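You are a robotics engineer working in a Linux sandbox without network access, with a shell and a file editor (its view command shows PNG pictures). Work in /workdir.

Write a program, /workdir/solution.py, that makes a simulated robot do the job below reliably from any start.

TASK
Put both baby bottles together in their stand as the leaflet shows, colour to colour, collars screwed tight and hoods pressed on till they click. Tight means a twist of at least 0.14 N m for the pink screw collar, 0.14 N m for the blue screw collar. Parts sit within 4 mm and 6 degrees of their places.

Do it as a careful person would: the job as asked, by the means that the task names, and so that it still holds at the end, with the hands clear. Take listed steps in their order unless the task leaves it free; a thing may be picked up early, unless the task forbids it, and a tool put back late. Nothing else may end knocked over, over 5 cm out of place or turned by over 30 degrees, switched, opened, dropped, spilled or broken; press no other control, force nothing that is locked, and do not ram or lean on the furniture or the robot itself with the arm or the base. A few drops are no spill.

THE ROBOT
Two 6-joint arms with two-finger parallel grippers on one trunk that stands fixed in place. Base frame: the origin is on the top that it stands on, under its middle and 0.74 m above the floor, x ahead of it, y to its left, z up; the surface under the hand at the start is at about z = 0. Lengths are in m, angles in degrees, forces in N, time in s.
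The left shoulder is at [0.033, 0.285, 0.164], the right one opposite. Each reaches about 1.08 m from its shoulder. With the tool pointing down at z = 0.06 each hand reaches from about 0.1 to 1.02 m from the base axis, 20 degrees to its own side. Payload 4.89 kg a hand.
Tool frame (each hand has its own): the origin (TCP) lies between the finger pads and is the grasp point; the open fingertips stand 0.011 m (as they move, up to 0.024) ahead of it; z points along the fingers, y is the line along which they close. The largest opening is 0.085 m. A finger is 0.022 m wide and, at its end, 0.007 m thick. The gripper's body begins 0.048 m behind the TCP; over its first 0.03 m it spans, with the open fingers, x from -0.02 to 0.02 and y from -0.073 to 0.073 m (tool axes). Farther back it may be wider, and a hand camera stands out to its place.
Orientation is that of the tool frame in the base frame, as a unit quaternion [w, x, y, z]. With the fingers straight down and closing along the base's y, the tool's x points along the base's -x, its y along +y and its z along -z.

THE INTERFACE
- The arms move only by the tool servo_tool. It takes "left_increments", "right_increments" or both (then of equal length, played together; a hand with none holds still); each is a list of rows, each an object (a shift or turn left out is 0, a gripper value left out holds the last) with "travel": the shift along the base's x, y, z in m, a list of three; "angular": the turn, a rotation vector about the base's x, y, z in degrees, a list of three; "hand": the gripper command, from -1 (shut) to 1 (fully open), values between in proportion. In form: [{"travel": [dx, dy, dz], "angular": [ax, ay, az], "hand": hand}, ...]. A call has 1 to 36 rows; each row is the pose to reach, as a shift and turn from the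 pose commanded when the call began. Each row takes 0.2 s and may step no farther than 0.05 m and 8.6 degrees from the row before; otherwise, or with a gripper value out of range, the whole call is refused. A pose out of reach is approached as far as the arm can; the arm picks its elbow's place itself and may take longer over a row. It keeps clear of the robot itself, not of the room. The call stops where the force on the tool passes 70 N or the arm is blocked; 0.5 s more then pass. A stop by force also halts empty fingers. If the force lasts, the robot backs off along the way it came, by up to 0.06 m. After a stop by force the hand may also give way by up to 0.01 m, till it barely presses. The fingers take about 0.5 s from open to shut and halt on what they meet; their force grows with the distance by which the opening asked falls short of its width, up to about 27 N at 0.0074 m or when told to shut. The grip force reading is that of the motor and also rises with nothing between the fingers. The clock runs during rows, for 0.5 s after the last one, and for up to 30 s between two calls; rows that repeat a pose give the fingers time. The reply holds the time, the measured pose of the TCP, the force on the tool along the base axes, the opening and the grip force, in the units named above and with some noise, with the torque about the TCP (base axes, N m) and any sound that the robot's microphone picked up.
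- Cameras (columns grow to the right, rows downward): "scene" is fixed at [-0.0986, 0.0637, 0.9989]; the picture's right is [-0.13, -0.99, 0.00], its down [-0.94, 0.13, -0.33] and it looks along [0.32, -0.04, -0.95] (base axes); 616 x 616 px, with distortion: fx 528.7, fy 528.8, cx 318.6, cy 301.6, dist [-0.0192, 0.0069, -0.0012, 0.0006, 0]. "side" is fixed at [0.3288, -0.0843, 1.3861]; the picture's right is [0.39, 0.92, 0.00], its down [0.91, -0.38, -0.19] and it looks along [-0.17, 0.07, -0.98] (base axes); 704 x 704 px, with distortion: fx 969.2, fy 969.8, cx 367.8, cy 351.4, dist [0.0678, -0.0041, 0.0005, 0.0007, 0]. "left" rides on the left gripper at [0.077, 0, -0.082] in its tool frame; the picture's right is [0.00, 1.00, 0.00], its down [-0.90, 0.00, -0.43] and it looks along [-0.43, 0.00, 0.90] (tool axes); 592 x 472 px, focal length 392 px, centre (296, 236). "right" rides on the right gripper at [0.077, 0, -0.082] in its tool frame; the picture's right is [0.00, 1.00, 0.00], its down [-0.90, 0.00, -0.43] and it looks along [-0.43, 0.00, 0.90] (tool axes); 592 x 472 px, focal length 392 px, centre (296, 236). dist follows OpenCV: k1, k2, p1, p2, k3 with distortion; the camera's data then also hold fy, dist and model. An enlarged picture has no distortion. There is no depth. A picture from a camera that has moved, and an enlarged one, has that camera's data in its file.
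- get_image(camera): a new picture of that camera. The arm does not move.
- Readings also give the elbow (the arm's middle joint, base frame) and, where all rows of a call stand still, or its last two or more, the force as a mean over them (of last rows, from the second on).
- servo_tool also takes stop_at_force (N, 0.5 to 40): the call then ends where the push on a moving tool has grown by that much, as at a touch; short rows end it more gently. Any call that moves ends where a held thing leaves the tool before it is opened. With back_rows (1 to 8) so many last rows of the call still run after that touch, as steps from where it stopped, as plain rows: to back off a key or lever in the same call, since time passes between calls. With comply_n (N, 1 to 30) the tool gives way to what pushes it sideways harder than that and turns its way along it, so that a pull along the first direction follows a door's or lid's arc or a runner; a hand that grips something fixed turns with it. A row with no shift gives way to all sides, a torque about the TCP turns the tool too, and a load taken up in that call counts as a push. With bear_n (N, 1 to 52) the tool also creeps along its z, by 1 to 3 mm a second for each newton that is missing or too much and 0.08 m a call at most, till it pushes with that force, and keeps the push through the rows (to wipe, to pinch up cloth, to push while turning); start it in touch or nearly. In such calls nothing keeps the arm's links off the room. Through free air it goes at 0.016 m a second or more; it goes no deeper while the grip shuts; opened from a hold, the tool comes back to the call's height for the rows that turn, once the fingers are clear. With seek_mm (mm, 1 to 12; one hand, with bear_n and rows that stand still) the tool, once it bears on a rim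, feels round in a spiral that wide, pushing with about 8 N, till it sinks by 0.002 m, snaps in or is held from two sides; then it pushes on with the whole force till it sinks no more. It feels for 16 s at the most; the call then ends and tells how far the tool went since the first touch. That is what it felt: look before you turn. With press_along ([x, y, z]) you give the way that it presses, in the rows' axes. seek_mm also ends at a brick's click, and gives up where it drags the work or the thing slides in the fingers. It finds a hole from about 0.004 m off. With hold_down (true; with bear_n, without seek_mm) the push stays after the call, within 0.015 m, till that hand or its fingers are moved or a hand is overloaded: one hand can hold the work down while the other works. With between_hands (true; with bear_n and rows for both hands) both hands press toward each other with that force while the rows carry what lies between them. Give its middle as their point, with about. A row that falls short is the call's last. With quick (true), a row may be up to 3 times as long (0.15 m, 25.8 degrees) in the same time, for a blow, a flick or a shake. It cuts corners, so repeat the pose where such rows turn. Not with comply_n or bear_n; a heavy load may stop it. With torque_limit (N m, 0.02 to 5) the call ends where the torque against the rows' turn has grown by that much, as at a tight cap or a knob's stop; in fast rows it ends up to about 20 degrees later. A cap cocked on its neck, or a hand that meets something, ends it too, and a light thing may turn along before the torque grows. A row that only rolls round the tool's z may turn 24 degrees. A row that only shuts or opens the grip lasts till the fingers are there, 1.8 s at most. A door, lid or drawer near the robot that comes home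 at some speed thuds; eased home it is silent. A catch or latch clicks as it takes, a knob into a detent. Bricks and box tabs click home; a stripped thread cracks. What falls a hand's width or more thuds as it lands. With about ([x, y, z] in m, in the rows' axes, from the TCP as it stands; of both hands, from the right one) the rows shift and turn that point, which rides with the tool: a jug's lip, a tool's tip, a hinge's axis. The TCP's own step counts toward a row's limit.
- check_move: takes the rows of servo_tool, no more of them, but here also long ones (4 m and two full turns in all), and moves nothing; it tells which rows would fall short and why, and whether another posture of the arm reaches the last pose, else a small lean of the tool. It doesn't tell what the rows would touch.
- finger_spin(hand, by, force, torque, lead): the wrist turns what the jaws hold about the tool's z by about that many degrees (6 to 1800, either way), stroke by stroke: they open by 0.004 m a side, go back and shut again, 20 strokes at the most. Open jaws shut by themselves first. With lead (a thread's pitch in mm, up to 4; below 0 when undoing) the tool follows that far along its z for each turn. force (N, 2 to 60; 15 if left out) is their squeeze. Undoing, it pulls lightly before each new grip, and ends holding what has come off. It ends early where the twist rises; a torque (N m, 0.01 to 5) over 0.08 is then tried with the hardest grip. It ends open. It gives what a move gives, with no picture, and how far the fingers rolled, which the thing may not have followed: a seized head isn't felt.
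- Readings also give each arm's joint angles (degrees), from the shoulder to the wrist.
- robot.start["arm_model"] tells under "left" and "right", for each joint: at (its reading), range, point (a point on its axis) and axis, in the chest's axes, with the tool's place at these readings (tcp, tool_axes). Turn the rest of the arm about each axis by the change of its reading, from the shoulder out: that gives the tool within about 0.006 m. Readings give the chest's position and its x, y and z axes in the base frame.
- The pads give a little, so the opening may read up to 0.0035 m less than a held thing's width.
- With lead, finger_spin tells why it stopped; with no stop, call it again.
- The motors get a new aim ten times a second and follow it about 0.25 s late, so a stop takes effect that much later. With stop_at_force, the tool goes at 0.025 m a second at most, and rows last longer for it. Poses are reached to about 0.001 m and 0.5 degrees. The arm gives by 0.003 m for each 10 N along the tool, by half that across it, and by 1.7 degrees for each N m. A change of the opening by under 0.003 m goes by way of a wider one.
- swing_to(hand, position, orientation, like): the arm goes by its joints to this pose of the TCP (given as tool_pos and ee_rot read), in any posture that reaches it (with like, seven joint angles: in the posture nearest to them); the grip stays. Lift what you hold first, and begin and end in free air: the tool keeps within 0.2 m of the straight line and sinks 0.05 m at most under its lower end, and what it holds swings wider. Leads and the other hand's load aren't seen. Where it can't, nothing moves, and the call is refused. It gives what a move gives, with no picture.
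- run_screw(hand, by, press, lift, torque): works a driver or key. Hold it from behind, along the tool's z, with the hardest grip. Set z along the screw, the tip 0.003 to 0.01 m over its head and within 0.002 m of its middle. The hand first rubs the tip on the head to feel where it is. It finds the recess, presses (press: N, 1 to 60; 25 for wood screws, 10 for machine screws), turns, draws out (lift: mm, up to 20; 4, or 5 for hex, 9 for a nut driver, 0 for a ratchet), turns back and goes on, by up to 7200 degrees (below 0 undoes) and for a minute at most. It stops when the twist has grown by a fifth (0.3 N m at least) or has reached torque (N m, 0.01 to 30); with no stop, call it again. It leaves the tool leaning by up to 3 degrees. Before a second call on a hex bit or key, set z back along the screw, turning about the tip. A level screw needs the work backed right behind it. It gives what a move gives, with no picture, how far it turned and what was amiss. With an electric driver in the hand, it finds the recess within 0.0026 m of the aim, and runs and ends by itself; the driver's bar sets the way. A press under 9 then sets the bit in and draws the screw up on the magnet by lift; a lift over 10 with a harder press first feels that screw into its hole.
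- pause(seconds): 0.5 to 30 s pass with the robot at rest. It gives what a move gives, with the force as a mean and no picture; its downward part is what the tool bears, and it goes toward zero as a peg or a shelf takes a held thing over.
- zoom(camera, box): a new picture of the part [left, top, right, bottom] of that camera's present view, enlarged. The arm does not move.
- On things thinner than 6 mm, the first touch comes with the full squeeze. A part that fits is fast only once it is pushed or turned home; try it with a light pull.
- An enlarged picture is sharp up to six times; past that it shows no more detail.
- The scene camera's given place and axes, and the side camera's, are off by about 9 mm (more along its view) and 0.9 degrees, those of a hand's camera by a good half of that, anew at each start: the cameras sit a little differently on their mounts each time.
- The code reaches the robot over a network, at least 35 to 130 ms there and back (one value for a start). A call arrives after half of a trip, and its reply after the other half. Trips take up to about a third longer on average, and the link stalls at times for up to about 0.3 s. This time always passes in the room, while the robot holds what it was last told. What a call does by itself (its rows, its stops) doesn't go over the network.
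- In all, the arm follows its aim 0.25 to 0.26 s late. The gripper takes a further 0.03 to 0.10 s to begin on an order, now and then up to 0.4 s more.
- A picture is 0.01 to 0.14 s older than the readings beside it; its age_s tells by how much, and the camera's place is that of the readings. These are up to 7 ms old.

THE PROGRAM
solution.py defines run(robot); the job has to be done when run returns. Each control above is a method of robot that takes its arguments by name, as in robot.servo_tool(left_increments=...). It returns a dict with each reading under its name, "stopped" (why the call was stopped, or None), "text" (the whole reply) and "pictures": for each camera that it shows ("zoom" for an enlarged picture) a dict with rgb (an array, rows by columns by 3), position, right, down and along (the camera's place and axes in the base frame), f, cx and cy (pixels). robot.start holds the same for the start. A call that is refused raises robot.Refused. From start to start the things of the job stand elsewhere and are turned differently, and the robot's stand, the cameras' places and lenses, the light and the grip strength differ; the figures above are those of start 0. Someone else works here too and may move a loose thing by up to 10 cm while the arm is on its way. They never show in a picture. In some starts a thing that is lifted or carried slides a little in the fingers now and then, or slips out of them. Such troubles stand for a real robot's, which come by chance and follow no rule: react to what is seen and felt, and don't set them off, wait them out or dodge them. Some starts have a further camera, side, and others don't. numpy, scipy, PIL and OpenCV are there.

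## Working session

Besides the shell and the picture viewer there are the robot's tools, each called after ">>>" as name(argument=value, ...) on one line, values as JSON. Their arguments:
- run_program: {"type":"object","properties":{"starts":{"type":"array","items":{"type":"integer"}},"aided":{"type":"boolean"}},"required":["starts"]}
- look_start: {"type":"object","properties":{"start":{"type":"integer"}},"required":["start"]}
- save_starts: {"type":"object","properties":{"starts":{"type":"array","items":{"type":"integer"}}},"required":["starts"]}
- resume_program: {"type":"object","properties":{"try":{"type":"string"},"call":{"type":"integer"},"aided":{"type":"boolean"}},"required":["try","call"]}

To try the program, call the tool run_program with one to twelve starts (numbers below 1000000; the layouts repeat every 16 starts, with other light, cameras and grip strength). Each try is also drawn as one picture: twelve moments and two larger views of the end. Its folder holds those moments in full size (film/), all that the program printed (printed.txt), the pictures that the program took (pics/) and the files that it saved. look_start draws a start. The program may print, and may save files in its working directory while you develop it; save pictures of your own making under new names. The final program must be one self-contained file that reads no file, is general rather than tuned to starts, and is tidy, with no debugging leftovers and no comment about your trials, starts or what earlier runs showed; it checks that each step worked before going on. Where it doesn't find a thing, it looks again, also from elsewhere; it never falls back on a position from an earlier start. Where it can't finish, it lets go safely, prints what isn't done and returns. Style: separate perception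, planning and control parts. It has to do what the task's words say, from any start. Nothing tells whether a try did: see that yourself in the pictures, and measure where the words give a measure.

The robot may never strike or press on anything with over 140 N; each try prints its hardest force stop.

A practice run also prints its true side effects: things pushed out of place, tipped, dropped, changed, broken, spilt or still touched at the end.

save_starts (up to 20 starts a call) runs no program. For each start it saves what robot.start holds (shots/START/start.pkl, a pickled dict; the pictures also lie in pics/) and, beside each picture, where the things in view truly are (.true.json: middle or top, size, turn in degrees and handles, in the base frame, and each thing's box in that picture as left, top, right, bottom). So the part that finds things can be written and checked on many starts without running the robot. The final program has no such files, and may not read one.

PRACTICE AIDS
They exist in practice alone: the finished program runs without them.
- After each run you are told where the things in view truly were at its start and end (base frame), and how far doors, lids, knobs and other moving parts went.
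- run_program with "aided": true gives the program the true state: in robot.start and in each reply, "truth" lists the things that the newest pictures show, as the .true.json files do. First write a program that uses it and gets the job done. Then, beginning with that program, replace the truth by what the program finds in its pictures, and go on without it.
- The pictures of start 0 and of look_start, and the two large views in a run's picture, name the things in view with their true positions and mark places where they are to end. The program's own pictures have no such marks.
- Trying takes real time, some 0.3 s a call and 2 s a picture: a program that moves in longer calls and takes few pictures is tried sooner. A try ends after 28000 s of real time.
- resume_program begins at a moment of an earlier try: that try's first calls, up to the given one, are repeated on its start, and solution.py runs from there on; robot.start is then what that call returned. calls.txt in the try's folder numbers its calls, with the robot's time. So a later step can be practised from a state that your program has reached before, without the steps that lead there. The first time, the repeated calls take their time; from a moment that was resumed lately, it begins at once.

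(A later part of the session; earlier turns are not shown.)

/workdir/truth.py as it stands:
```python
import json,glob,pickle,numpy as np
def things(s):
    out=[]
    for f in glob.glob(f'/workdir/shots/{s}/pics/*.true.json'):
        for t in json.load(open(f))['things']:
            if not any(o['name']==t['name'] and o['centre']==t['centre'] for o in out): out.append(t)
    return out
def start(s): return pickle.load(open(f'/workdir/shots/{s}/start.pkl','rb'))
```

```bash
cd /workdir; cat > solution.py <<'E'
import numpy as np, cv2, json
def run(robot):
    print(robot.start['truth'])
    T=robot.start['truth']
    T=T['things'] if isinstance(T,dict) else T
    for cam in ('scene','side'):
        p=robot.start['pictures'][cam]
        for t in T:
            if t['name'] in('leaflet',): continue
            d=np.array(t['centre'])-p['position']
            u=p['cx']+p['f']*d@p['right']/(d@p['along']); v=p['cy']+p['f']*d@p['down']/(d@p['along'])
            h=max(t['size'])*0.7*p['f']/(d@p['along'])+8
            try:
                r=robot.zoom(camera=cam,box=[int(u-h),int(v-h),int(u+h),int(v+h)])
                z=r['pictures']['zoom']
                print(cam,t['name'],{k:(v if k!='rgb' else v.shape) for k,v in z.items()})
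            except robot.Refused as e: print('refused',e)
    print(r['text'])
    r=robot.check_move(left_increments=[{'travel':[-0.4,0,0]},{'travel':[-0.45,0.1,-0.3]}])
    print(r)
E
```

```text
(no output)
```

>>> run_program(starts=[4], aided=true)

```text
start 4: the program ran to its end; ended at 2 s after 25 calls; force stops 0; side effects: none; picture: runs/002_start4/film.png
truly, at the start (base frame, m): bottle stand middle [0.165, -0.005, 0.018], turned -103.0 degrees; pink baby bottle middle [0.174, -0.209, 0.061], turned -52.0 degrees; green vent tube middle [0.244, 0.323, 0.058], turned -66.0 degrees; bottle teat middle [0.034, 0.301, 0.024], turned -123.0 degrees; blue baby bottle middle [0.149, 0.177, 0.061], turned -99.0 degrees; green vent tube middle [0.275, 0.254, 0.058], turned -66.0 degrees; bottle teat middle [0.15, 0.309, 0.024], turned -108.0 degrees; pink screw collar middle [0.031, 0.158, 0.013], turned -97.0 degrees; pink bottle hood middle [0.172, -0.332, 0.026], turned -72.0 degrees; blue screw collar middle [0.061, -0.259, 0.013], turned -116.0 degrees; blue bottle hood middle [0.296, -0.31, 0.026], turned -93.0 degrees; leaflet middle [0.474, -0.153, 0.133], turned -84.0 degrees; draining rack middle [0.26, 0.288, 0.039], turned -66.0 degrees
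truly, at the end (base frame, m): bottle stand middle [0.165, -0.005, 0.018], turned -103.0 degrees; pink baby bottle middle [0.174, -0.209, 0.061], turned -52.0 degrees; green vent tube middle [0.244, 0.323, 0.058], turned -66.0 degrees; bottle teat middle [0.034, 0.301, 0.024], turned -123.0 degrees; blue baby bottle middle [0.149, 0.177, 0.061], turned -99.0 degrees; green vent tube middle [0.275, 0.254, 0.058], turned -66.0 degrees; bottle teat middle [0.15, 0.309, 0.024], turned -108.0 degrees; pink screw collar middle [0.031, 0.158, 0.013], turned -97.0 degrees; pink bottle hood middle [0.172, -0.332, 0.026], turned -72.0 degrees; blue screw collar middle [0.061, -0.259, 0.013], turned -116.0 degrees; blue bottle hood middle [0.296, -0.31, 0.026], turned -93.0 degrees; leaflet middle [0.474, -0.153, 0.133], turned -84.0 degrees; draining rack middle [0.26, 0.288, 0.039], turned -66.0 degrees
   ]), 'down': array([-0.9436, -0.0364, -0.3292]), 'along': array([ 0.329 ,  0.0127, -0.9443]), 'f': 3580.2, 'cx': 1366.9, 'cy': 398.9, 'age_s': 0.051, 'rgb': (704, 704, 3)}
5.61 times; it has an f, cx and cy of its own
{'stopped': None, 'text': "left hand would fall short: row 1, 2 (row 1: the arm would meet the robot's body; short by 0.08 m and 0.0 degrees; no clear posture reaches the last pose from here)", 'left hand would fall short': "row 1, 2 (row 1: the arm would meet the robot's body; short by 0.08 m and 0.0 degrees; no clear posture reaches the last pose from here)", 'truth': [{'name': 'bottle stand', 'centre': [0.165, -0.005, 0.018], 'size': [0.216, 0.1, 0.036], 'yaw': -103.0, 'tilt': 0, 'foot_top_z': [0.0, 0.036]}, {'name': 'pink baby bottle', 'centre': [0.174, -0.209, 0.061], 'size': [0.058, 0.058, 0.122], 'yaw': -52.0, 'tilt': 0, 'foot_top_z': [0.0, 0.122]}, {'name':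 'green vent tube', 'centre': [0.244, 0.323, 0.058], 'size': [0.044, 0.044, 0.084], 'yaw': -66.0, 'tilt': 0, 'foot_top_z': [0.016, 0.1]}, {'name': 'bottle teat', 'centre': [0.034, 0.301, 0.024], 'size': [0.044, 0.044, 0.047], 'yaw': -123.0, 'tilt': 0, 'foot_top_z': [0.0, 0.047]}, {'name': 'blue baby bottle', 'centre': [0.149, 0.177, 0.061], 'size': [0.058, 0.058, 0.122], 'yaw': -99.0, 'tilt': 0, 'foot_top_z': [0.0, 0.122]}, {'name': 'green vent tube', 'centre': [0.275, 0.254, 0.058], 'size': [0.044, 0.044, 0.084], 'yaw': -66.0, 'tilt': 0, 'foot_top_z': [0.016, 0.1]}, {'name': 'bottle teat', 'centre': [0.15, 0.309, 0.024], 'size': [0.044, 0.044, 0.047], 'yaw': -108.0, 'tilt': 0, 'foot_top_z': [0.0, 0.047]}, {'name': 'pink screw collar', 'centre': [0.031, 0.158, 0.013], 'size': [0.056, 0.056, 0.026], 'yaw': -97.0, 'tilt': 0, 'foot_top_z': [0.0, 0.026]}, {'name': 'pink bottle hood', 'centre': [0.172, -0.332, 0.026], 'size': [0.055, 0.055, 0.051], 'yaw': -72.0, 'tilt': 0, 'foot_top_z': [0.0, 0.051]}, {'name': 'blue screw collar', 'centre': [0.061, -0.259, 0.013], 'size': [0.056, 0.056, 0.026], 'yaw': -116.0, 'tilt': 0, 'foot_top_z': [0.0, 0.026]}, {'name': 'blue bottle hood', 'centre': [0.296, -0.31, 0.026], 'size': [0.055, 0.055, 0.051], 'yaw': -93.0, 'tilt': 0, 'foot_top_z': [0.0, 0.051]}, {'name': 'leaflet', 'centre': [0.474, -0.153, 0.133], 'size': [0.42, 0.193, 0.265], 'yaw': -84.0, 'tilt': 0, 'foot_top_z': [0.0, 0.265]}, {'name': 'draining rack', 'centre': [0.26, 0.288, 0.039], 'size': [0.132, 0.072, 0.078], 'yaw': -66.0, 'tilt': 0, 'foot_top_z': [0.0, 0.078]}], 'pictures': {}}
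```

```bash
cd /workdir; ls runs/002_start4 runs/002_start4/pics | head -80 | tr '\n' ' '; cat > mont.py <<'E'
import cv2,sys,numpy as np
def mont(files,out,cols=4,w=350,labels=True):
    ims=[]
    for f in files:
        im=cv2.imread(f) if isinstance(f,str) else f
        h=int(im.shape[0]*w/im.shape[1]); im=cv2.resize(im,(w,h),interpolation=cv2.INTER_AREA if im.shape[1]>w else cv2.INTER_CUBIC)
        if labels and isinstance(f,str): cv2.putText(im,f.split('/')[-1][:-4],(3,14),0,0.45,(0,0,255),1)
        ims.append(im)
    H=max(i.shape[0] for i in ims)
    ims=[np.pad(i,((0,H-i.shape[0]),(0,0),(0,0))) for i in ims]
    while len(ims)%cols: ims.append(np.zeros_like(ims[0]))
    cv2.imwrite(out,np.vstack([np.hstack(ims[i:i+cols]) for i in range(0,len(ims),cols)]))
if __name__=='__main__':
    mont(sys.argv[4:],sys.argv[1],int(sys.argv[2]),int(sys.argv[3]))
E
python3 mont.py view/m.png 4 380 $(ls runs/002_start4/pics/*zoom.png | head -12)
```

```text
runs/002_start4: calls.txt film film.png pics printed.txt solution.py  runs/002_start4/pics: 000_left.json 000_left.png 000_right.json 000_right.png 000_scene.json 000_scene.png 000_side.json 000_side.png 001_zoom.json 001_zoom.png 002_zoom.json 002_zoom.png 003_zoom.json 003_zoom.png 004_zoom.json 004_zoom.png 005_zoom.json 005_zoom.png 006_zoom.json 006_zoom.png 007_zoom.json 007_zoom.png 008_zoom.json 008_zoom.png 009_zoom.json 009_zoom.png 010_zoom.json 010_zoom.png 011_zoom.json 011_zoom.png 012_zoom.json 012_zoom.png 013_zoom.json 013_zoom.png 014_zoom.json 014_zoom.png 015_zoom.json 015_zoom.png 016_zoom.json 016_zoom.png 017_zoom.json 017_zoom.png 018_zoom.json 018_zoom.png 019_zoom.json 019_zoom.png 020_zoom.json 020_zoom.png 021_zoom.json 021_zoom.png 022_zoom.json 022_zoom.png 023_zoom.json 023_zoom.png 024_zoom.json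 024_zoom.png 
```

View /workdir/view/m.png

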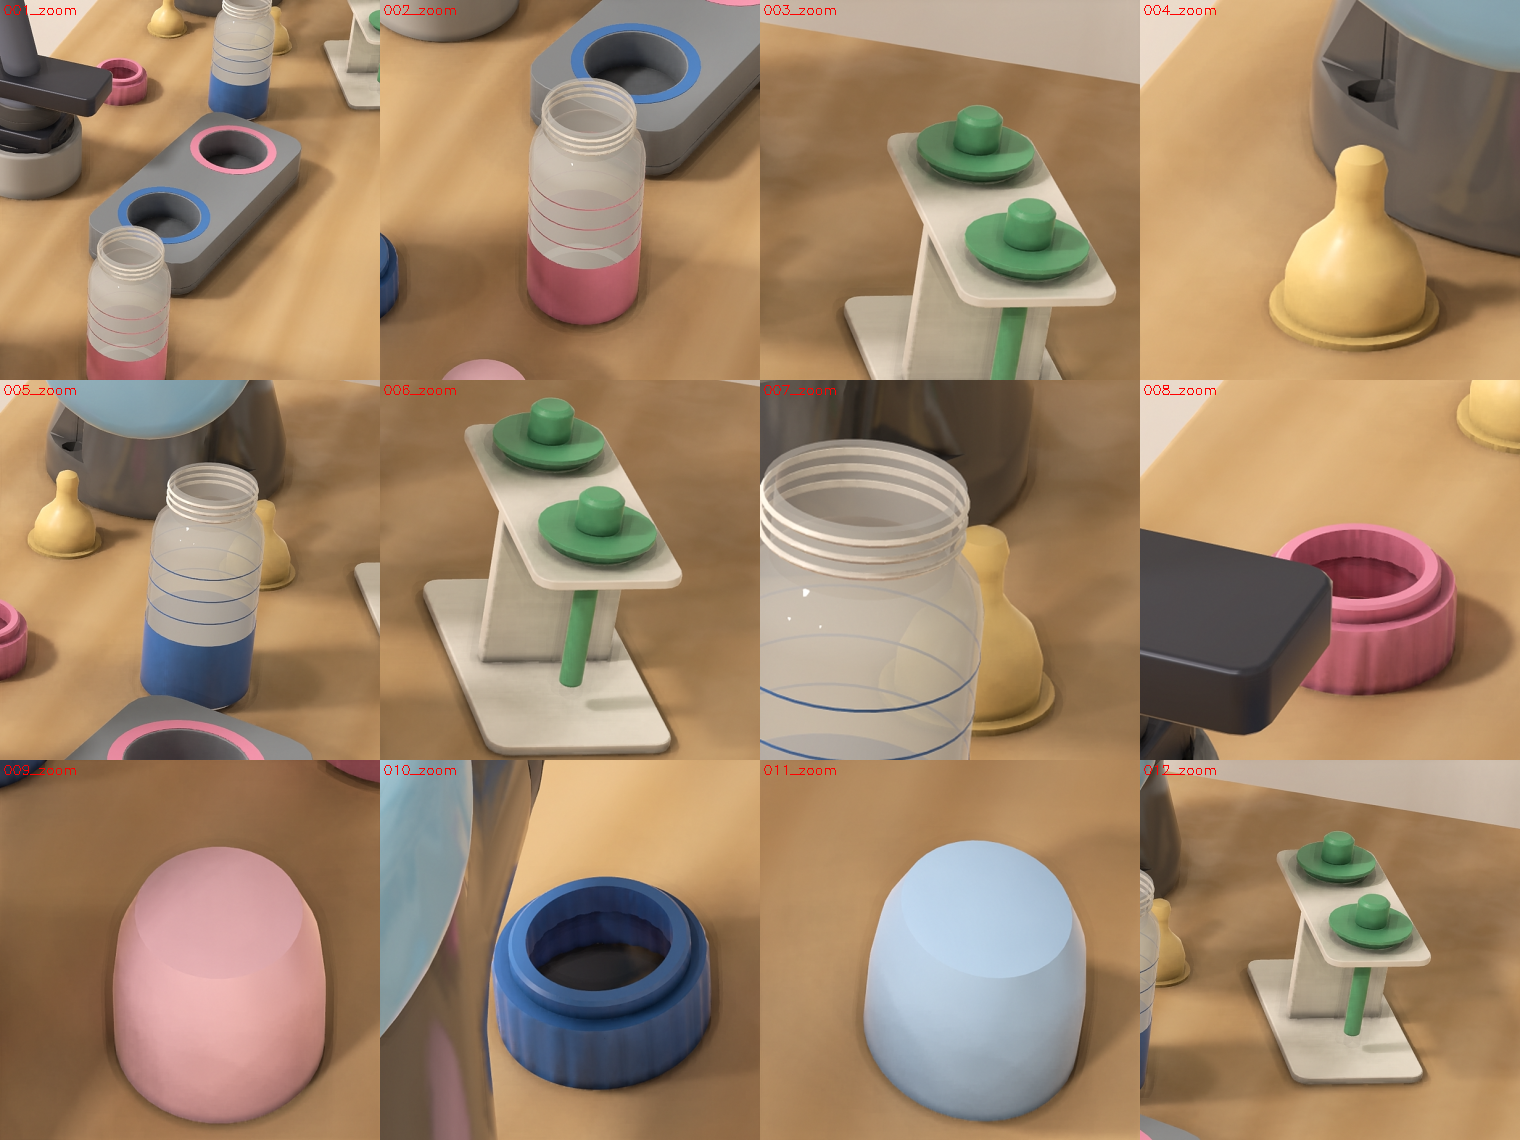

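```bash
cd /workdir; python3 -c "
from truth import *
from scipy.spatial.transform import Rotation as R
np.set_printoptions(precision=4,suppress=True,linewidth=200)
for s in range(16):
    st=start(s)
    o=[]
    for h in('left','right'):
        q=st[h+'_ee_rot']; M=R.from_quat([*q[1:],q[0]]).as_matrix(); p=st['pictures'][h]
        o.append((M.T@(p['position']-st[h+'_tool_pos']),M.T@p['along'],p['f'],p['rgb'].shape[:2],'dist' in p))
    print(s,st['chest position'],st['arm_model']['left']['point'][0],st['arm_model']['right']['point'][0],o[0],o[1][0],o[1][2],st['left_ee_rot'],st['right_ee_rot'],st['pictures']['side']['f'],st['pictures']['side']['rgb'].shape)
"; python3 mont.py view/m.png 4 380 $(for i in 1 3 4 6 8 11 12 14; do echo shots/$i/pics/000_side.png; done)
```

```text
0 [-0.0, -0.0, 0.1639] [0.06, 0.42, 0.0] [0.06, -0.42, 0.0] (array([ 0.0761,  0.0007, -0.0816]), array([-0.4321,  0.0002,  0.9018]), 392.2, (472, 592), False) [ 0.0777 -0.0007 -0.0819] 392.2 [0.0, 0.0, 1.0, 0.0] [0.0, 0.0, 1.0, 0.0] 969.2 (704, 704, 3)
1 [-0.0001, 0.0001, 0.1639] [0.06, 0.42, 0.0] [0.06, -0.42, 0.0] (array([ 0.0775, -0.0004, -0.0815]), array([-0.4311,  0.0012,  0.9023]), 392.2, (472, 592), False) [ 0.0763  0.0001 -0.0818] 392.2 [0.0, 0.0, 1.0, 0.0] [0.0, 0.0, 1.0, 0.0] 726.3 (704, 704, 3)
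2 [-0.0001, -0.0, 0.164] [0.06, 0.42, 0.0] [0.06, -0.42, 0.0] (array([ 0.0777,  0.    , -0.0813]), array([-0.4312, -0.0005,  0.9023]), 392.2, (472, 592), False) [ 0.076  -0.0001 -0.0812] 392.2 [0.0, 0.0, 1.0, 0.0] [0.0, 0.0, 1.0, 0.0] 536.7 (704, 704, 3)
3 [-0.0, -0.0002, 0.1641] [0.06, 0.42, 0.0] [0.06, -0.42, 0.0] (array([ 0.0776,  0.0009, -0.0814]), array([-0.4288,  0.0008,  0.9034]), 392.2, (472, 592), False) [ 0.0767 -0.001  -0.0816] 392.2 [0.0, 0.0, 1.0, 0.0] [0.0, 0.0, 1.0, 0.0] 599.3 (704, 704, 3)
4 [0.0001, 0.0002, 0.1639] [0.06, 0.42, 0.0] [0.06, -0.42, 0.0] (array([ 0.0764, -0.0008, -0.0815]), array([-0.431 , -0.0002,  0.9024]), 392.2, (472, 592), False) [ 0.0774  0.0009 -0.0817] 392.2 [0.0, 0.0, 1.0, 0.0] [0.0, 0.0, 1.0, 0.0] 638.5 (704, 704, 3)
5 [-0.0002, -0.0001, 0.1642] [0.06, 0.42, 0.0] [0.06, -0.42, 0.0] (array([ 0.0771,  0.0008, -0.0814]), array([-0.4299, -0.0005,  0.9028]), 392.2, (472, 592), False) [ 0.0765 -0.0006 -0.0816] 392.2 [0.0, 0.0, 1.0, 0.0] [0.0, 0.0, 1.0, 0.0] 764.2 (704, 704, 3)
6 [0.0, -0.0, 0.164] [0.06, 0.42, 0.0] [0.06, -0.42, 0.0] (array([ 0.0765,  0.0002, -0.0815]), array([-0.4296, -0.0006,  0.903 ]), 392.2, (472, 592), False) [ 0.0777 -0.0004 -0.0816] 392.2 [0.0, 0.0, 1.0, 0.0] [0.0, 0.0, 1.0, 0.0] 636.7 (704, 704, 3)
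7 [-0.0001, -0.0, 0.1639] [0.06, 0.42, 0.0] [0.06, -0.42, 0.0] (array([ 0.0769,  0.0009, -0.0817]), array([-0.4312, -0.0005,  0.9023]), 392.2, (472, 592), False) [ 0.0769 -0.0009 -0.0819] 392.2 [0.0, 0.0, 1.0, 0.0] [0.0, 0.0, 1.0, 0.0] 748.1 (704, 704, 3)
8 [0.0001, 0.0, 0.1642] [0.06, 0.42, 0.0] [0.06, -0.42, 0.0] (array([ 0.0775,  0.0005, -0.0813]), array([-0.4307, -0.0015,  0.9025]), 392.2, (472, 592), False) [ 0.0764 -0.0005 -0.0819] 392.2 [0.0, -0.001, 1.0, 0.0] [0.0, 0.0, 1.0, 0.0] 725.0 (704, 704, 3)
9 [-0.0, 0.0, 0.164] [0.06, 0.42, 0.0] [0.06, -0.42, 0.0] (array([ 0.0767,  0.0008, -0.0816]), array([-0.4304,  0.0002,  0.9027]), 392.2, (472, 592), False) [ 0.0771 -0.001  -0.0816] 392.2 [0.001, 0.0, 1.0, 0.0] [0.0, 0.0, 1.0, 0.0] 969.2 (704, 704, 3)
10 [-0.0, 0.0001, 0.164] [0.06, 0.42, 0.0] [0.06, -0.42, 0.0] (array([ 0.0762,  0.0008, -0.0814]), array([-0.4296,  0.0015,  0.903 ]), 392.2, (472, 592), False) [ 0.0777 -0.0008 -0.0818] 392.2 [0.0, 0.0, 1.0, 0.0] [0.0, 0.0, 1.0, 0.0] 647.0 (704, 704, 3)
11 [-0.0001, -0.0, 0.164] [0.06, 0.42, 0.0] [0.06, -0.42, 0.0] (array([ 0.0763,  0.0006, -0.0812]), array([-0.4299, -0.0021,  0.9029]), 392.2, (472, 592), False) [ 0.0775 -0.0004 -0.082 ] 392.2 [0.0, 0.0, 1.0, 0.0] [0.0, 0.0, 1.0, 0.0] 586.0 (704, 704, 3)
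12 [0.0, -0.0001, 0.1641] [0.06, 0.42, 0.0] [0.06, -0.42, 0.0] (array([ 0.0766,  0.0006, -0.0815]), array([-0.4309,  0.0003,  0.9025]), 392.2, (472, 592), False) [ 0.0771 -0.0007 -0.0817] 392.2 [0.0, 0.0, 1.0, 0.0] [0.0, 0.0, 1.0, 0.0] 702.7 (704, 704, 3)
13 [0.0001, -0.0, 0.164] [0.06, 0.42, 0.0] [0.06, -0.42, 0.0] (array([ 0.0766,  0.0007, -0.0814]), array([-0.4309, -0.0006,  0.9024]), 392.2, (472, 592), False) [ 0.0774 -0.0006 -0.0818] 392.2 [0.0, 0.0, 1.0, 0.0] [0.0, 0.0, 1.0, 0.0] 875.2 (704, 704, 3)
14 [-0.0001, 0.0002, 0.1638] [0.06, 0.42, 0.0] [0.06, -0.42, 0.0] (array([ 0.0776, -0.0001, -0.0814]), array([-0.43  , -0.0008,  0.9029]), 392.2, (472, 592), False) [ 0.076   0.0002 -0.0817] 392.2 [0.0, -0.001, 1.0, 0.0] [0.001, 0.0, 1.0, 0.001] 702.8 (704, 704, 3)
15 [0.0001, -0.0, 0.1639] [0.06, 0.42, 0.0] [0.06, -0.42, 0.0] (array([ 0.077 ,  0.0006, -0.0816]), array([-0.4313,  0.0003,  0.9022]), 392.2, (472, 592), False) [ 0.0769 -0.0006 -0.0821] 392.2 [0.0, 0.0, 1.0, 0.0] [0.001, 0.0, 1.0, 0.0] 768.5 (704, 704, 3)
```

View /workdir/view/m.png

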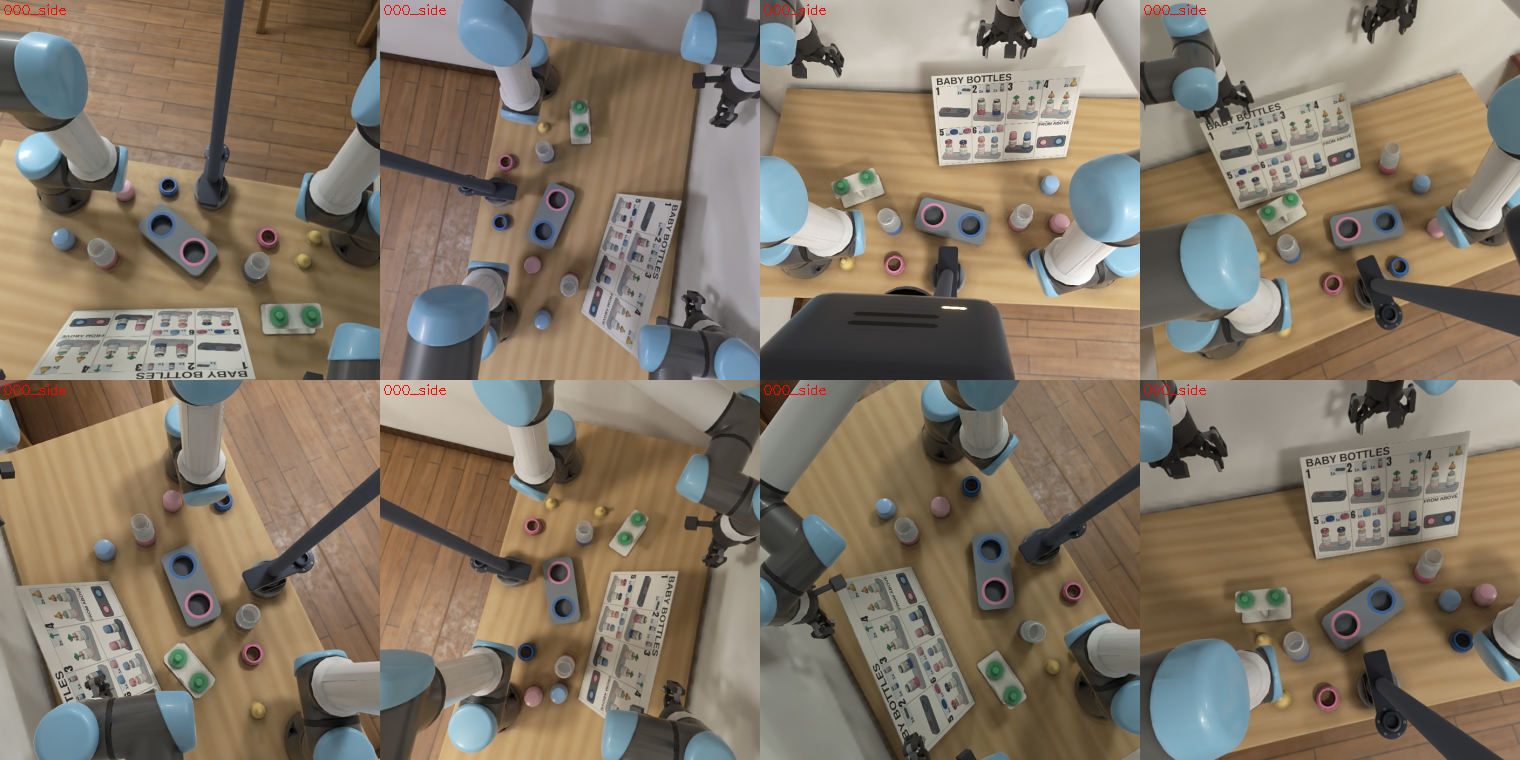

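```bash
mkdir -p /workdir/src; cd /workdir; cat > geo.py <<'E'
import numpy as np, cv2
def proj(p,P):
    P=np.atleast_2d(P)-np.array(p['position'])
    M=np.array([p['right'],p['down'],p['along']])
    c=P@M.T
    x=c[:,0]/c[:,2]; y=c[:,1]/c[:,2]
    if 'dist' in p:
        k1,k2,p1,p2,k3=p['dist']; r2=x*x+y*y; g=1+k1*r2+k2*r2*r2+k3*r2**3
        x,y=x*g+2*p1*x*y+p2*(r2+2*x*x),y*g+p1*(r2+2*y*y)+2*p2*x*y
    return np.c_[p['cx']+p['f']*x,p['cy']+p.get('fy',p['f'])*y]
def ray(p,uv):
    uv=np.atleast_2d(np.array(uv,float))
    K=np.array([[p['f'],0,p['cx']],[0,p.get('fy',p['f']),p['cy']],[0,0,1]])
    n=cv2.undistortPoints(uv[:,None],K,np.array(p.get('dist',[0]*5),float))[:,0]
    d=np.c_[n,np.ones(len(n))]@np.array([p['right'],p['down'],p['along']])
    return d/np.linalg.norm(d,axis=1)[:,None]
def onz(p,uv,z):
    d=ray(p,uv); o=np.array(p['position']); return o+d*((z-o[2])/d[:,2])[:,None]
def ony(p,uv,y):
    d=ray(p,uv); o=np.array(p['position']); return o+d*((y-o[1])/d[:,1])[:,None]
E
python3 -c "
from truth import *; from geo import *
np.set_printoptions(precision=3,suppress=True,linewidth=200)
P=lambda s,c:start(s)['pictures'][c]
print('table corners s0',onz(P(0,'scene'),[(43,165),(596,96),(33,502)],0))
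print('s1',onz(P(1,'scene'),[(745-616,186),(700-616,415),(1195-616,388)],0))
print('s2',onz(P(2,'scene'),[(160,804-616),(96,1012-616),(570,1036-616)],0))
print('s8',onz(P(8,'scene'),[(157,179),(109,381),(561,391),(513,184)],0))
print('s11',onz(P(11,'scene'),[(765-616,840-616),(738-616,1028-616),(1125-616,973-616),(1060-616,812-616)],0))
print('s15',onz(P(15,'scene'),[(772-616,829-616),(711-616,1038-616),(1193-616,1042-616),(1124-616,827-616)],0))
print('pole s5',ony(P(5,'scene'),[(703-616,0),(812-616,250)],0))
print('pole s4',ony(P(4,'scene'),[(298,270),(270,150)],0))
print('pole s6',ony(P(6,'scene'),[(224,985-616),(35,620-616)],0))
for z in (.09,.1,.11,.12):print('bracket s6',onz(P(6,'scene'),[(262,952-616),(284,972-616),(150,1012-616),(165,1030-616)],z))
"; python3 -c "
import cv2
a=cv2.imread('/workdir/shots/6/pics/000_scene.png')[290:490,120:320]
b=cv2.imread('/workdir/shots/10/pics/000_scene.png')[190:390,416:616]
c=cv2.imread('/workdir/shots/14/pics/000_scene.png')[190:390,200:400]
import numpy as np
cv2.imwrite('/workdir/view/m.png',cv2.resize(np.hstack([a,b,c]),None,fx=2.5,fy=2.5,interpolation=cv2.INTER_CUBIC))"
```

```text
table corners s0 [[ 0.638  0.579  0.   ]
 [ 0.656 -0.686 -0.   ]
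 [-0.065  0.573  0.   ]]
s1 [[ 0.634  0.593 -0.   ]
 [-0.063  0.571  0.   ]
 [-0.026 -0.656  0.   ]]
s2 [[ 0.611  0.593  0.   ]
 [-0.09   0.605  0.   ]
 [-0.096 -0.658 -0.   ]]
s8 [[ 0.645  0.593  0.   ]
 [-0.044  0.573  0.   ]
 [-0.033 -0.647  0.   ]
 [ 0.661 -0.653  0.   ]]
s11 [[ 0.652  0.588  0.   ]
 [-0.059  0.596  0.   ]
 [-0.065 -0.649 -0.   ]
 [ 0.624 -0.654  0.   ]]
s15 [[ 0.661  0.596  0.   ]
 [-0.05   0.59   0.   ]
 [-0.059 -0.676  0.   ]
 [ 0.671 -0.695  0.   ]]
pole s5 [[-0.133  0.     0.587]
 [-0.036  0.     0.159]]
pole s4 [[-0.001  0.     0.099]
 [-0.04   0.     0.281]]
pole s6 [[ 0.008  0.     0.118]
 [-0.102  0.     0.597]]
bracket s6 [[ 0.095  0.04   0.09 ]
 [ 0.096 -0.01   0.09 ]
 [-0.081  0.044  0.09 ]
 [-0.08   0.006  0.09 ]]
bracket s6 [[ 0.09   0.032  0.1  ]
 [ 0.091 -0.017  0.1  ]
 [-0.084  0.035  0.1  ]
 [-0.083 -0.002  0.1  ]]
bracket s6 [[ 0.084  0.024  0.11 ]
 [ 0.085 -0.025  0.11 ]
 [-0.086  0.027  0.11 ]
 [-0.086 -0.01   0.11 ]]
bracket s6 [[ 0.079  0.016  0.12 ]
 [ 0.08  -0.032  0.12 ]
 [-0.089  0.019  0.12 ]
 [-0.088 -0.018  0.12 ]]
```

View /workdir/view/m.png

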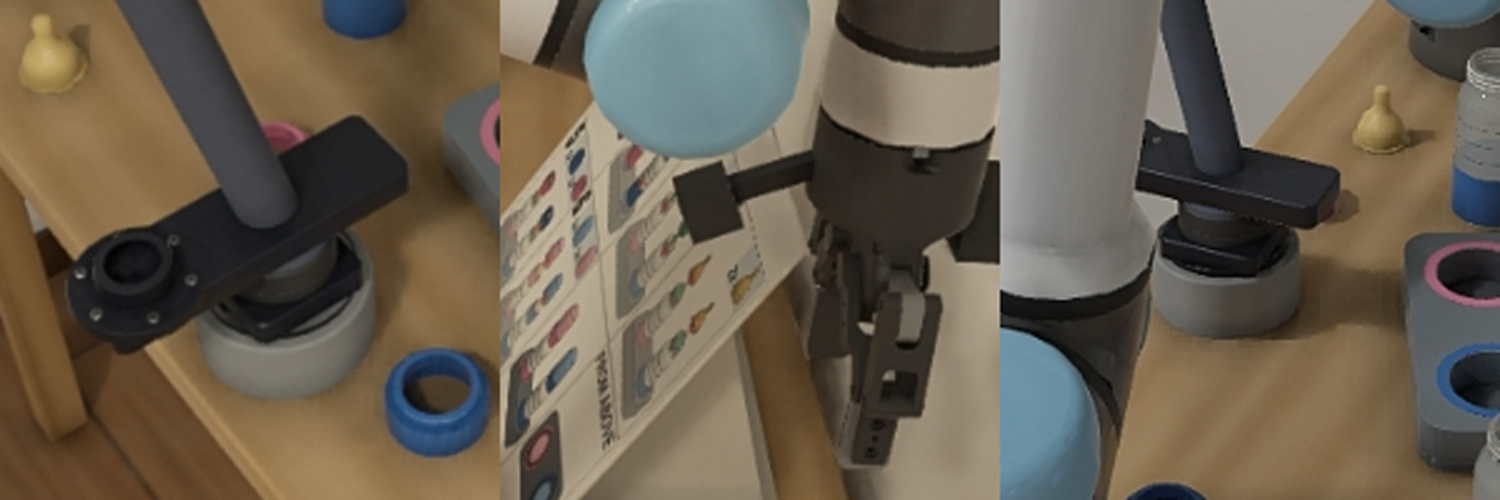

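```bash
cd /workdir; cat > solution.py <<'E'
import numpy as np, cv2, json
def run(robot):
    def go(l=None,r=None,n=10):
        kw={}
        for k,v in(('left',l),('right',r)):
            if v is not None:
                kw[k+'_increments']=[{'travel':list(np.array(v[0])*(i+1)/n),'angular':list(np.array(v[1])*(i+1)/n),'hand':v[2]} for i in range(n)]
        x=robot.servo_tool(**kw); print(x['text']); print(x['pictures'].keys()); return x
    s=robot.start
    x=go(r=(np.array([0.42,-0.45,0.3])-s['right_tool_pos'],[0,0,0],1))
    def z(p0,h=0.13):
        p=s['pictures']['scene']; d=np.array(p0)-p['position']
        u=p['cx']+p['f']*d@p['right']/(d@p['along']); v=p['cy']+p['f']*d@p['down']/(d@p['along'])
        h=h*p['f']/(d@p['along'])
        robot.zoom(camera='scene',box=[max(0,int(u-h)),max(0,int(v-h)),min(616,int(u+h)),int(v+h)])
    z([0.42,-0.45,0.38])
    x=go(r=([0,0,0],[0,0,90],1),n=6); z([0.42,-0.45,0.38]); robot.get_image(camera='right')
    x=go(r=([0,0,0],[0,0,0],0.3),n=6); z([0.42,-0.45,0.38]); robot.get_image(camera='right')
    x=go(r=([0,0,0],[0,0,0],-1),n=6); z([0.42,-0.45,0.38]); x=robot.get_image(camera='right')
    print(x.keys(), {k:v for k,v in x['pictures']['right'].items() if k!='rgb'})
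E
```

```text
(no output)
```

>>> run_program(starts=[10])

```text
start 10: the program ran to its end; ended at 9 s after 11 calls; force stops 0; side effects: none; picture: runs/003_start10/film.png
truly, at the start (base frame, m): bottle stand middle [0.141, -0.061, 0.018], turned -108.0 degrees; pink baby bottle middle [0.337, -0.155, 0.061], turned -91.0 degrees; green vent tube middle [0.306, 0.274, 0.058], turned -110.0 degrees; bottle teat middle [0.017, 0.224, 0.024], turned -69.0 degrees; blue baby bottle middle [0.279, 0.06, 0.061], turned -54.0 degrees; green vent tube middle [0.28, 0.203, 0.058], turned -110.0 degrees; bottle teat middle [0.149, 0.214, 0.024], turned -116.0 degrees; pink screw collar middle [0.158, 0.116, 0.013], turned -124.0 degrees; pink bottle hood middle [0.158, -0.237, 0.026], turned -77.0 degrees; blue screw collar middle [0.004, -0.248, 0.013], turned -103.0 degrees; blue bottle hood middle [0.247, -0.396, 0.026], turned -84.0 degrees; leaflet middle [0.491, -0.032, 0.133], turned -91.0 degrees; draining rack middle [0.293, 0.239, 0.039], turned -110.0 degrees
truly, at the end (base frame, m): bottle stand middle [0.141, -0.061, 0.018], turned -108.0 degrees; pink baby bottle middle [0.337, -0.155, 0.061], turned -91.0 degrees; green vent tube middle [0.306, 0.274, 0.058], turned -110.0 degrees; bottle teat middle [0.017, 0.224, 0.024], turned -69.0 degrees; blue baby bottle middle [0.279, 0.06, 0.061], turned -54.0 degrees; green vent tube middle [0.28, 0.203, 0.058], turned -110.0 degrees; bottle teat middle [0.149, 0.214, 0.024], turned -116.0 degrees; pink screw collar middle [0.158, 0.116, 0.013], turned -124.0 degrees; pink bottle hood middle [0.158, -0.237, 0.026], turned -77.0 degrees; blue screw collar middle [0.004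, -0.248, 0.013], turned -103.0 degrees; blue bottle hood middle [0.247, -0.396, 0.026], turned -84.0 degrees; leaflet middle [0.491, -0.032, 0.133], turned -91.0 degrees; draining rack middle [0.293, 0.239, 0.039], turned -110.0 degrees
, 0.5797]
right_tool_pos: [0.4199, -0.4507, 0.3007]
right_ee_rot: [0.0, -0.707, 0.707, 0.001]
right_wrist_force: [0.0, -0.1, 0.4]
right_torque: [0.01, -0.05, 0.0]
right_gripper_width: 0.0852
right_grip_force: 0.1
right_joint angles: [-26.7, -21.5, 0.0, 113.9, 92.3, 90.0, -116.7]
right_elbow: [-0.0759, -0.3438, 0.5583]
right joints allow a turn about the tool's z of: [290.0, -50.0]
chest position: [-0.0, 0.0001, 0.164]
chest axes: [[1.0, 0.0, 0.0], [0.0, 1.0, 0.0], [0.0, 0.0, 1.0]]
dict_keys([])
t: 6.6
left_tool_pos: [0.5527, 0.0941, 0.329]
left_ee_rot: [0.0, 0.0, 1.0, 0.0]
left_wrist_force: [0.9, 0.1, -1.4]
left_mean force: [-0.18, 0.1, -0.05]
left_torque: [0.0, 0.0, 0.0]
left_gripper_width: 0.0853
left_grip_force: 0.0
left_joint angles: [20.4, 11.3, 0.0, 80.1, 91.4, 90.0, 20.4]
left_elbow: [0.1359, 0.384, 0.5797]
right_tool_pos: [0.4199, -0.4508, 0.3006]
right_ee_rot: [0.0, -0.706, 0.708, 0.001]
right_wrist_force: [0.6, -0.1, 0.2]
right_mean force: [0.13, -0.16, -0.1]
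right_torque: [-0.01, 0.01, 0.0]
right_gripper_width: 0.0552
right_grip_force: 0.1
right_joint angles: [-26.7, -21.5, 0.0, 113.9, 92.3, 90.0, -116.5]
right_elbow: [-0.0759, -0.3438, 0.5583]
right joints allow a turn about the tool's z of: [290.0, -50.0]
chest position: [-0.0, 0.0001, 0.164]
chest axes: [[1.0, 0.0, 0.0], [0.0, 1.0, 0.0], [0.0, 0.0, 1.0]]
dict_keys([])
t: 8.9
left_tool_pos: [0.5528, 0.0941, 0.329]
left_ee_rot: [0.0, 0.0, 1.0, 0.0]
left_wrist_force: [0.1, 0.8, 0.4]
left_mean force: [0.01, -0.13, -0.14]
left_torque: [-0.03, 0.0, -0.01]
left_gripper_width: 0.0853
left_grip_force: 0.1
left_joint angles: [20.3, 11.3, 0.0, 80.1, 91.4, 90.0, 20.4]
left_elbow: [0.1359, 0.384, 0.5797]
right_tool_pos: [0.4199, -0.4508, 0.3006]
right_ee_rot: [0.0, -0.706, 0.708, 0.001]
right_wrist_force: [-0.2, -0.5, 0.2]
right_mean force: [-0.06, -0.1, -0.14]
right_torque: [0.01, -0.03, -0.01]
right_gripper_width: 0.0
right_grip_force: 23.0
right_joint angles: [-26.7, -21.5, 0.0, 113.9, 92.3, 90.0, -116.5]
right_elbow: [-0.0759, -0.3438, 0.5583]
right joints allow a turn about the tool's z of: [290.0, -50.0]
chest position: [-0.0, 0.0001, 0.164]
chest axes: [[1.0, 0.0, 0.0], [0.0, 1.0, 0.0], [0.0, 0.0, 1.0]]
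dict_keys([])
dict_keys(['stopped', 'text', 'taken', 'pictures']) {'position': array([ 0.4192, -0.5286,  0.3821]), 'right': array([-1.    ,  0.0012,  0.0031]), 'down': array([0.0024, 0.902 , 0.4319]), 'along': array([-0.0023,  0.4319, -0.902 ]), 'f': 392.2, 'cx': 296.0, 'cy': 236.0, 'age_s': 0.036}
```

```bash
cd /workdir; ls runs/003_start10/pics | tr '\n' ' '; cat runs/003_start10/calls.txt | cut -c1-200; python3 mont.py view/m.png 4 390 $(ls runs/003_start10/pics/*zoom.png) $(ls runs/003_start10/pics/*right.png | tail -3)
```

```text
000_left.json 000_left.png 000_right.json 000_right.png 000_scene.json 000_scene.png 000_side.json 000_side.png 002_zoom.json 002_zoom.png 004_zoom.json 004_zoom.png 005_right.json 005_right.png 008_zoom.json 008_zoom.png 009_right.json 009_right.png 011_zoom.json 011_zoom.png 012_right.json 012_right.png 1 2.6 s servo_tool
2 2.7 s zoom
3 4.5 s servo_tool
4 4.5 s zoom
5 4.6 s get_image
6 6.6 s servo_tool
7 6.7 s zoom
8 6.7 s get_image
9 8.9 s servo_tool
10 9.0 s zoom
11 9.1 s get_image
```

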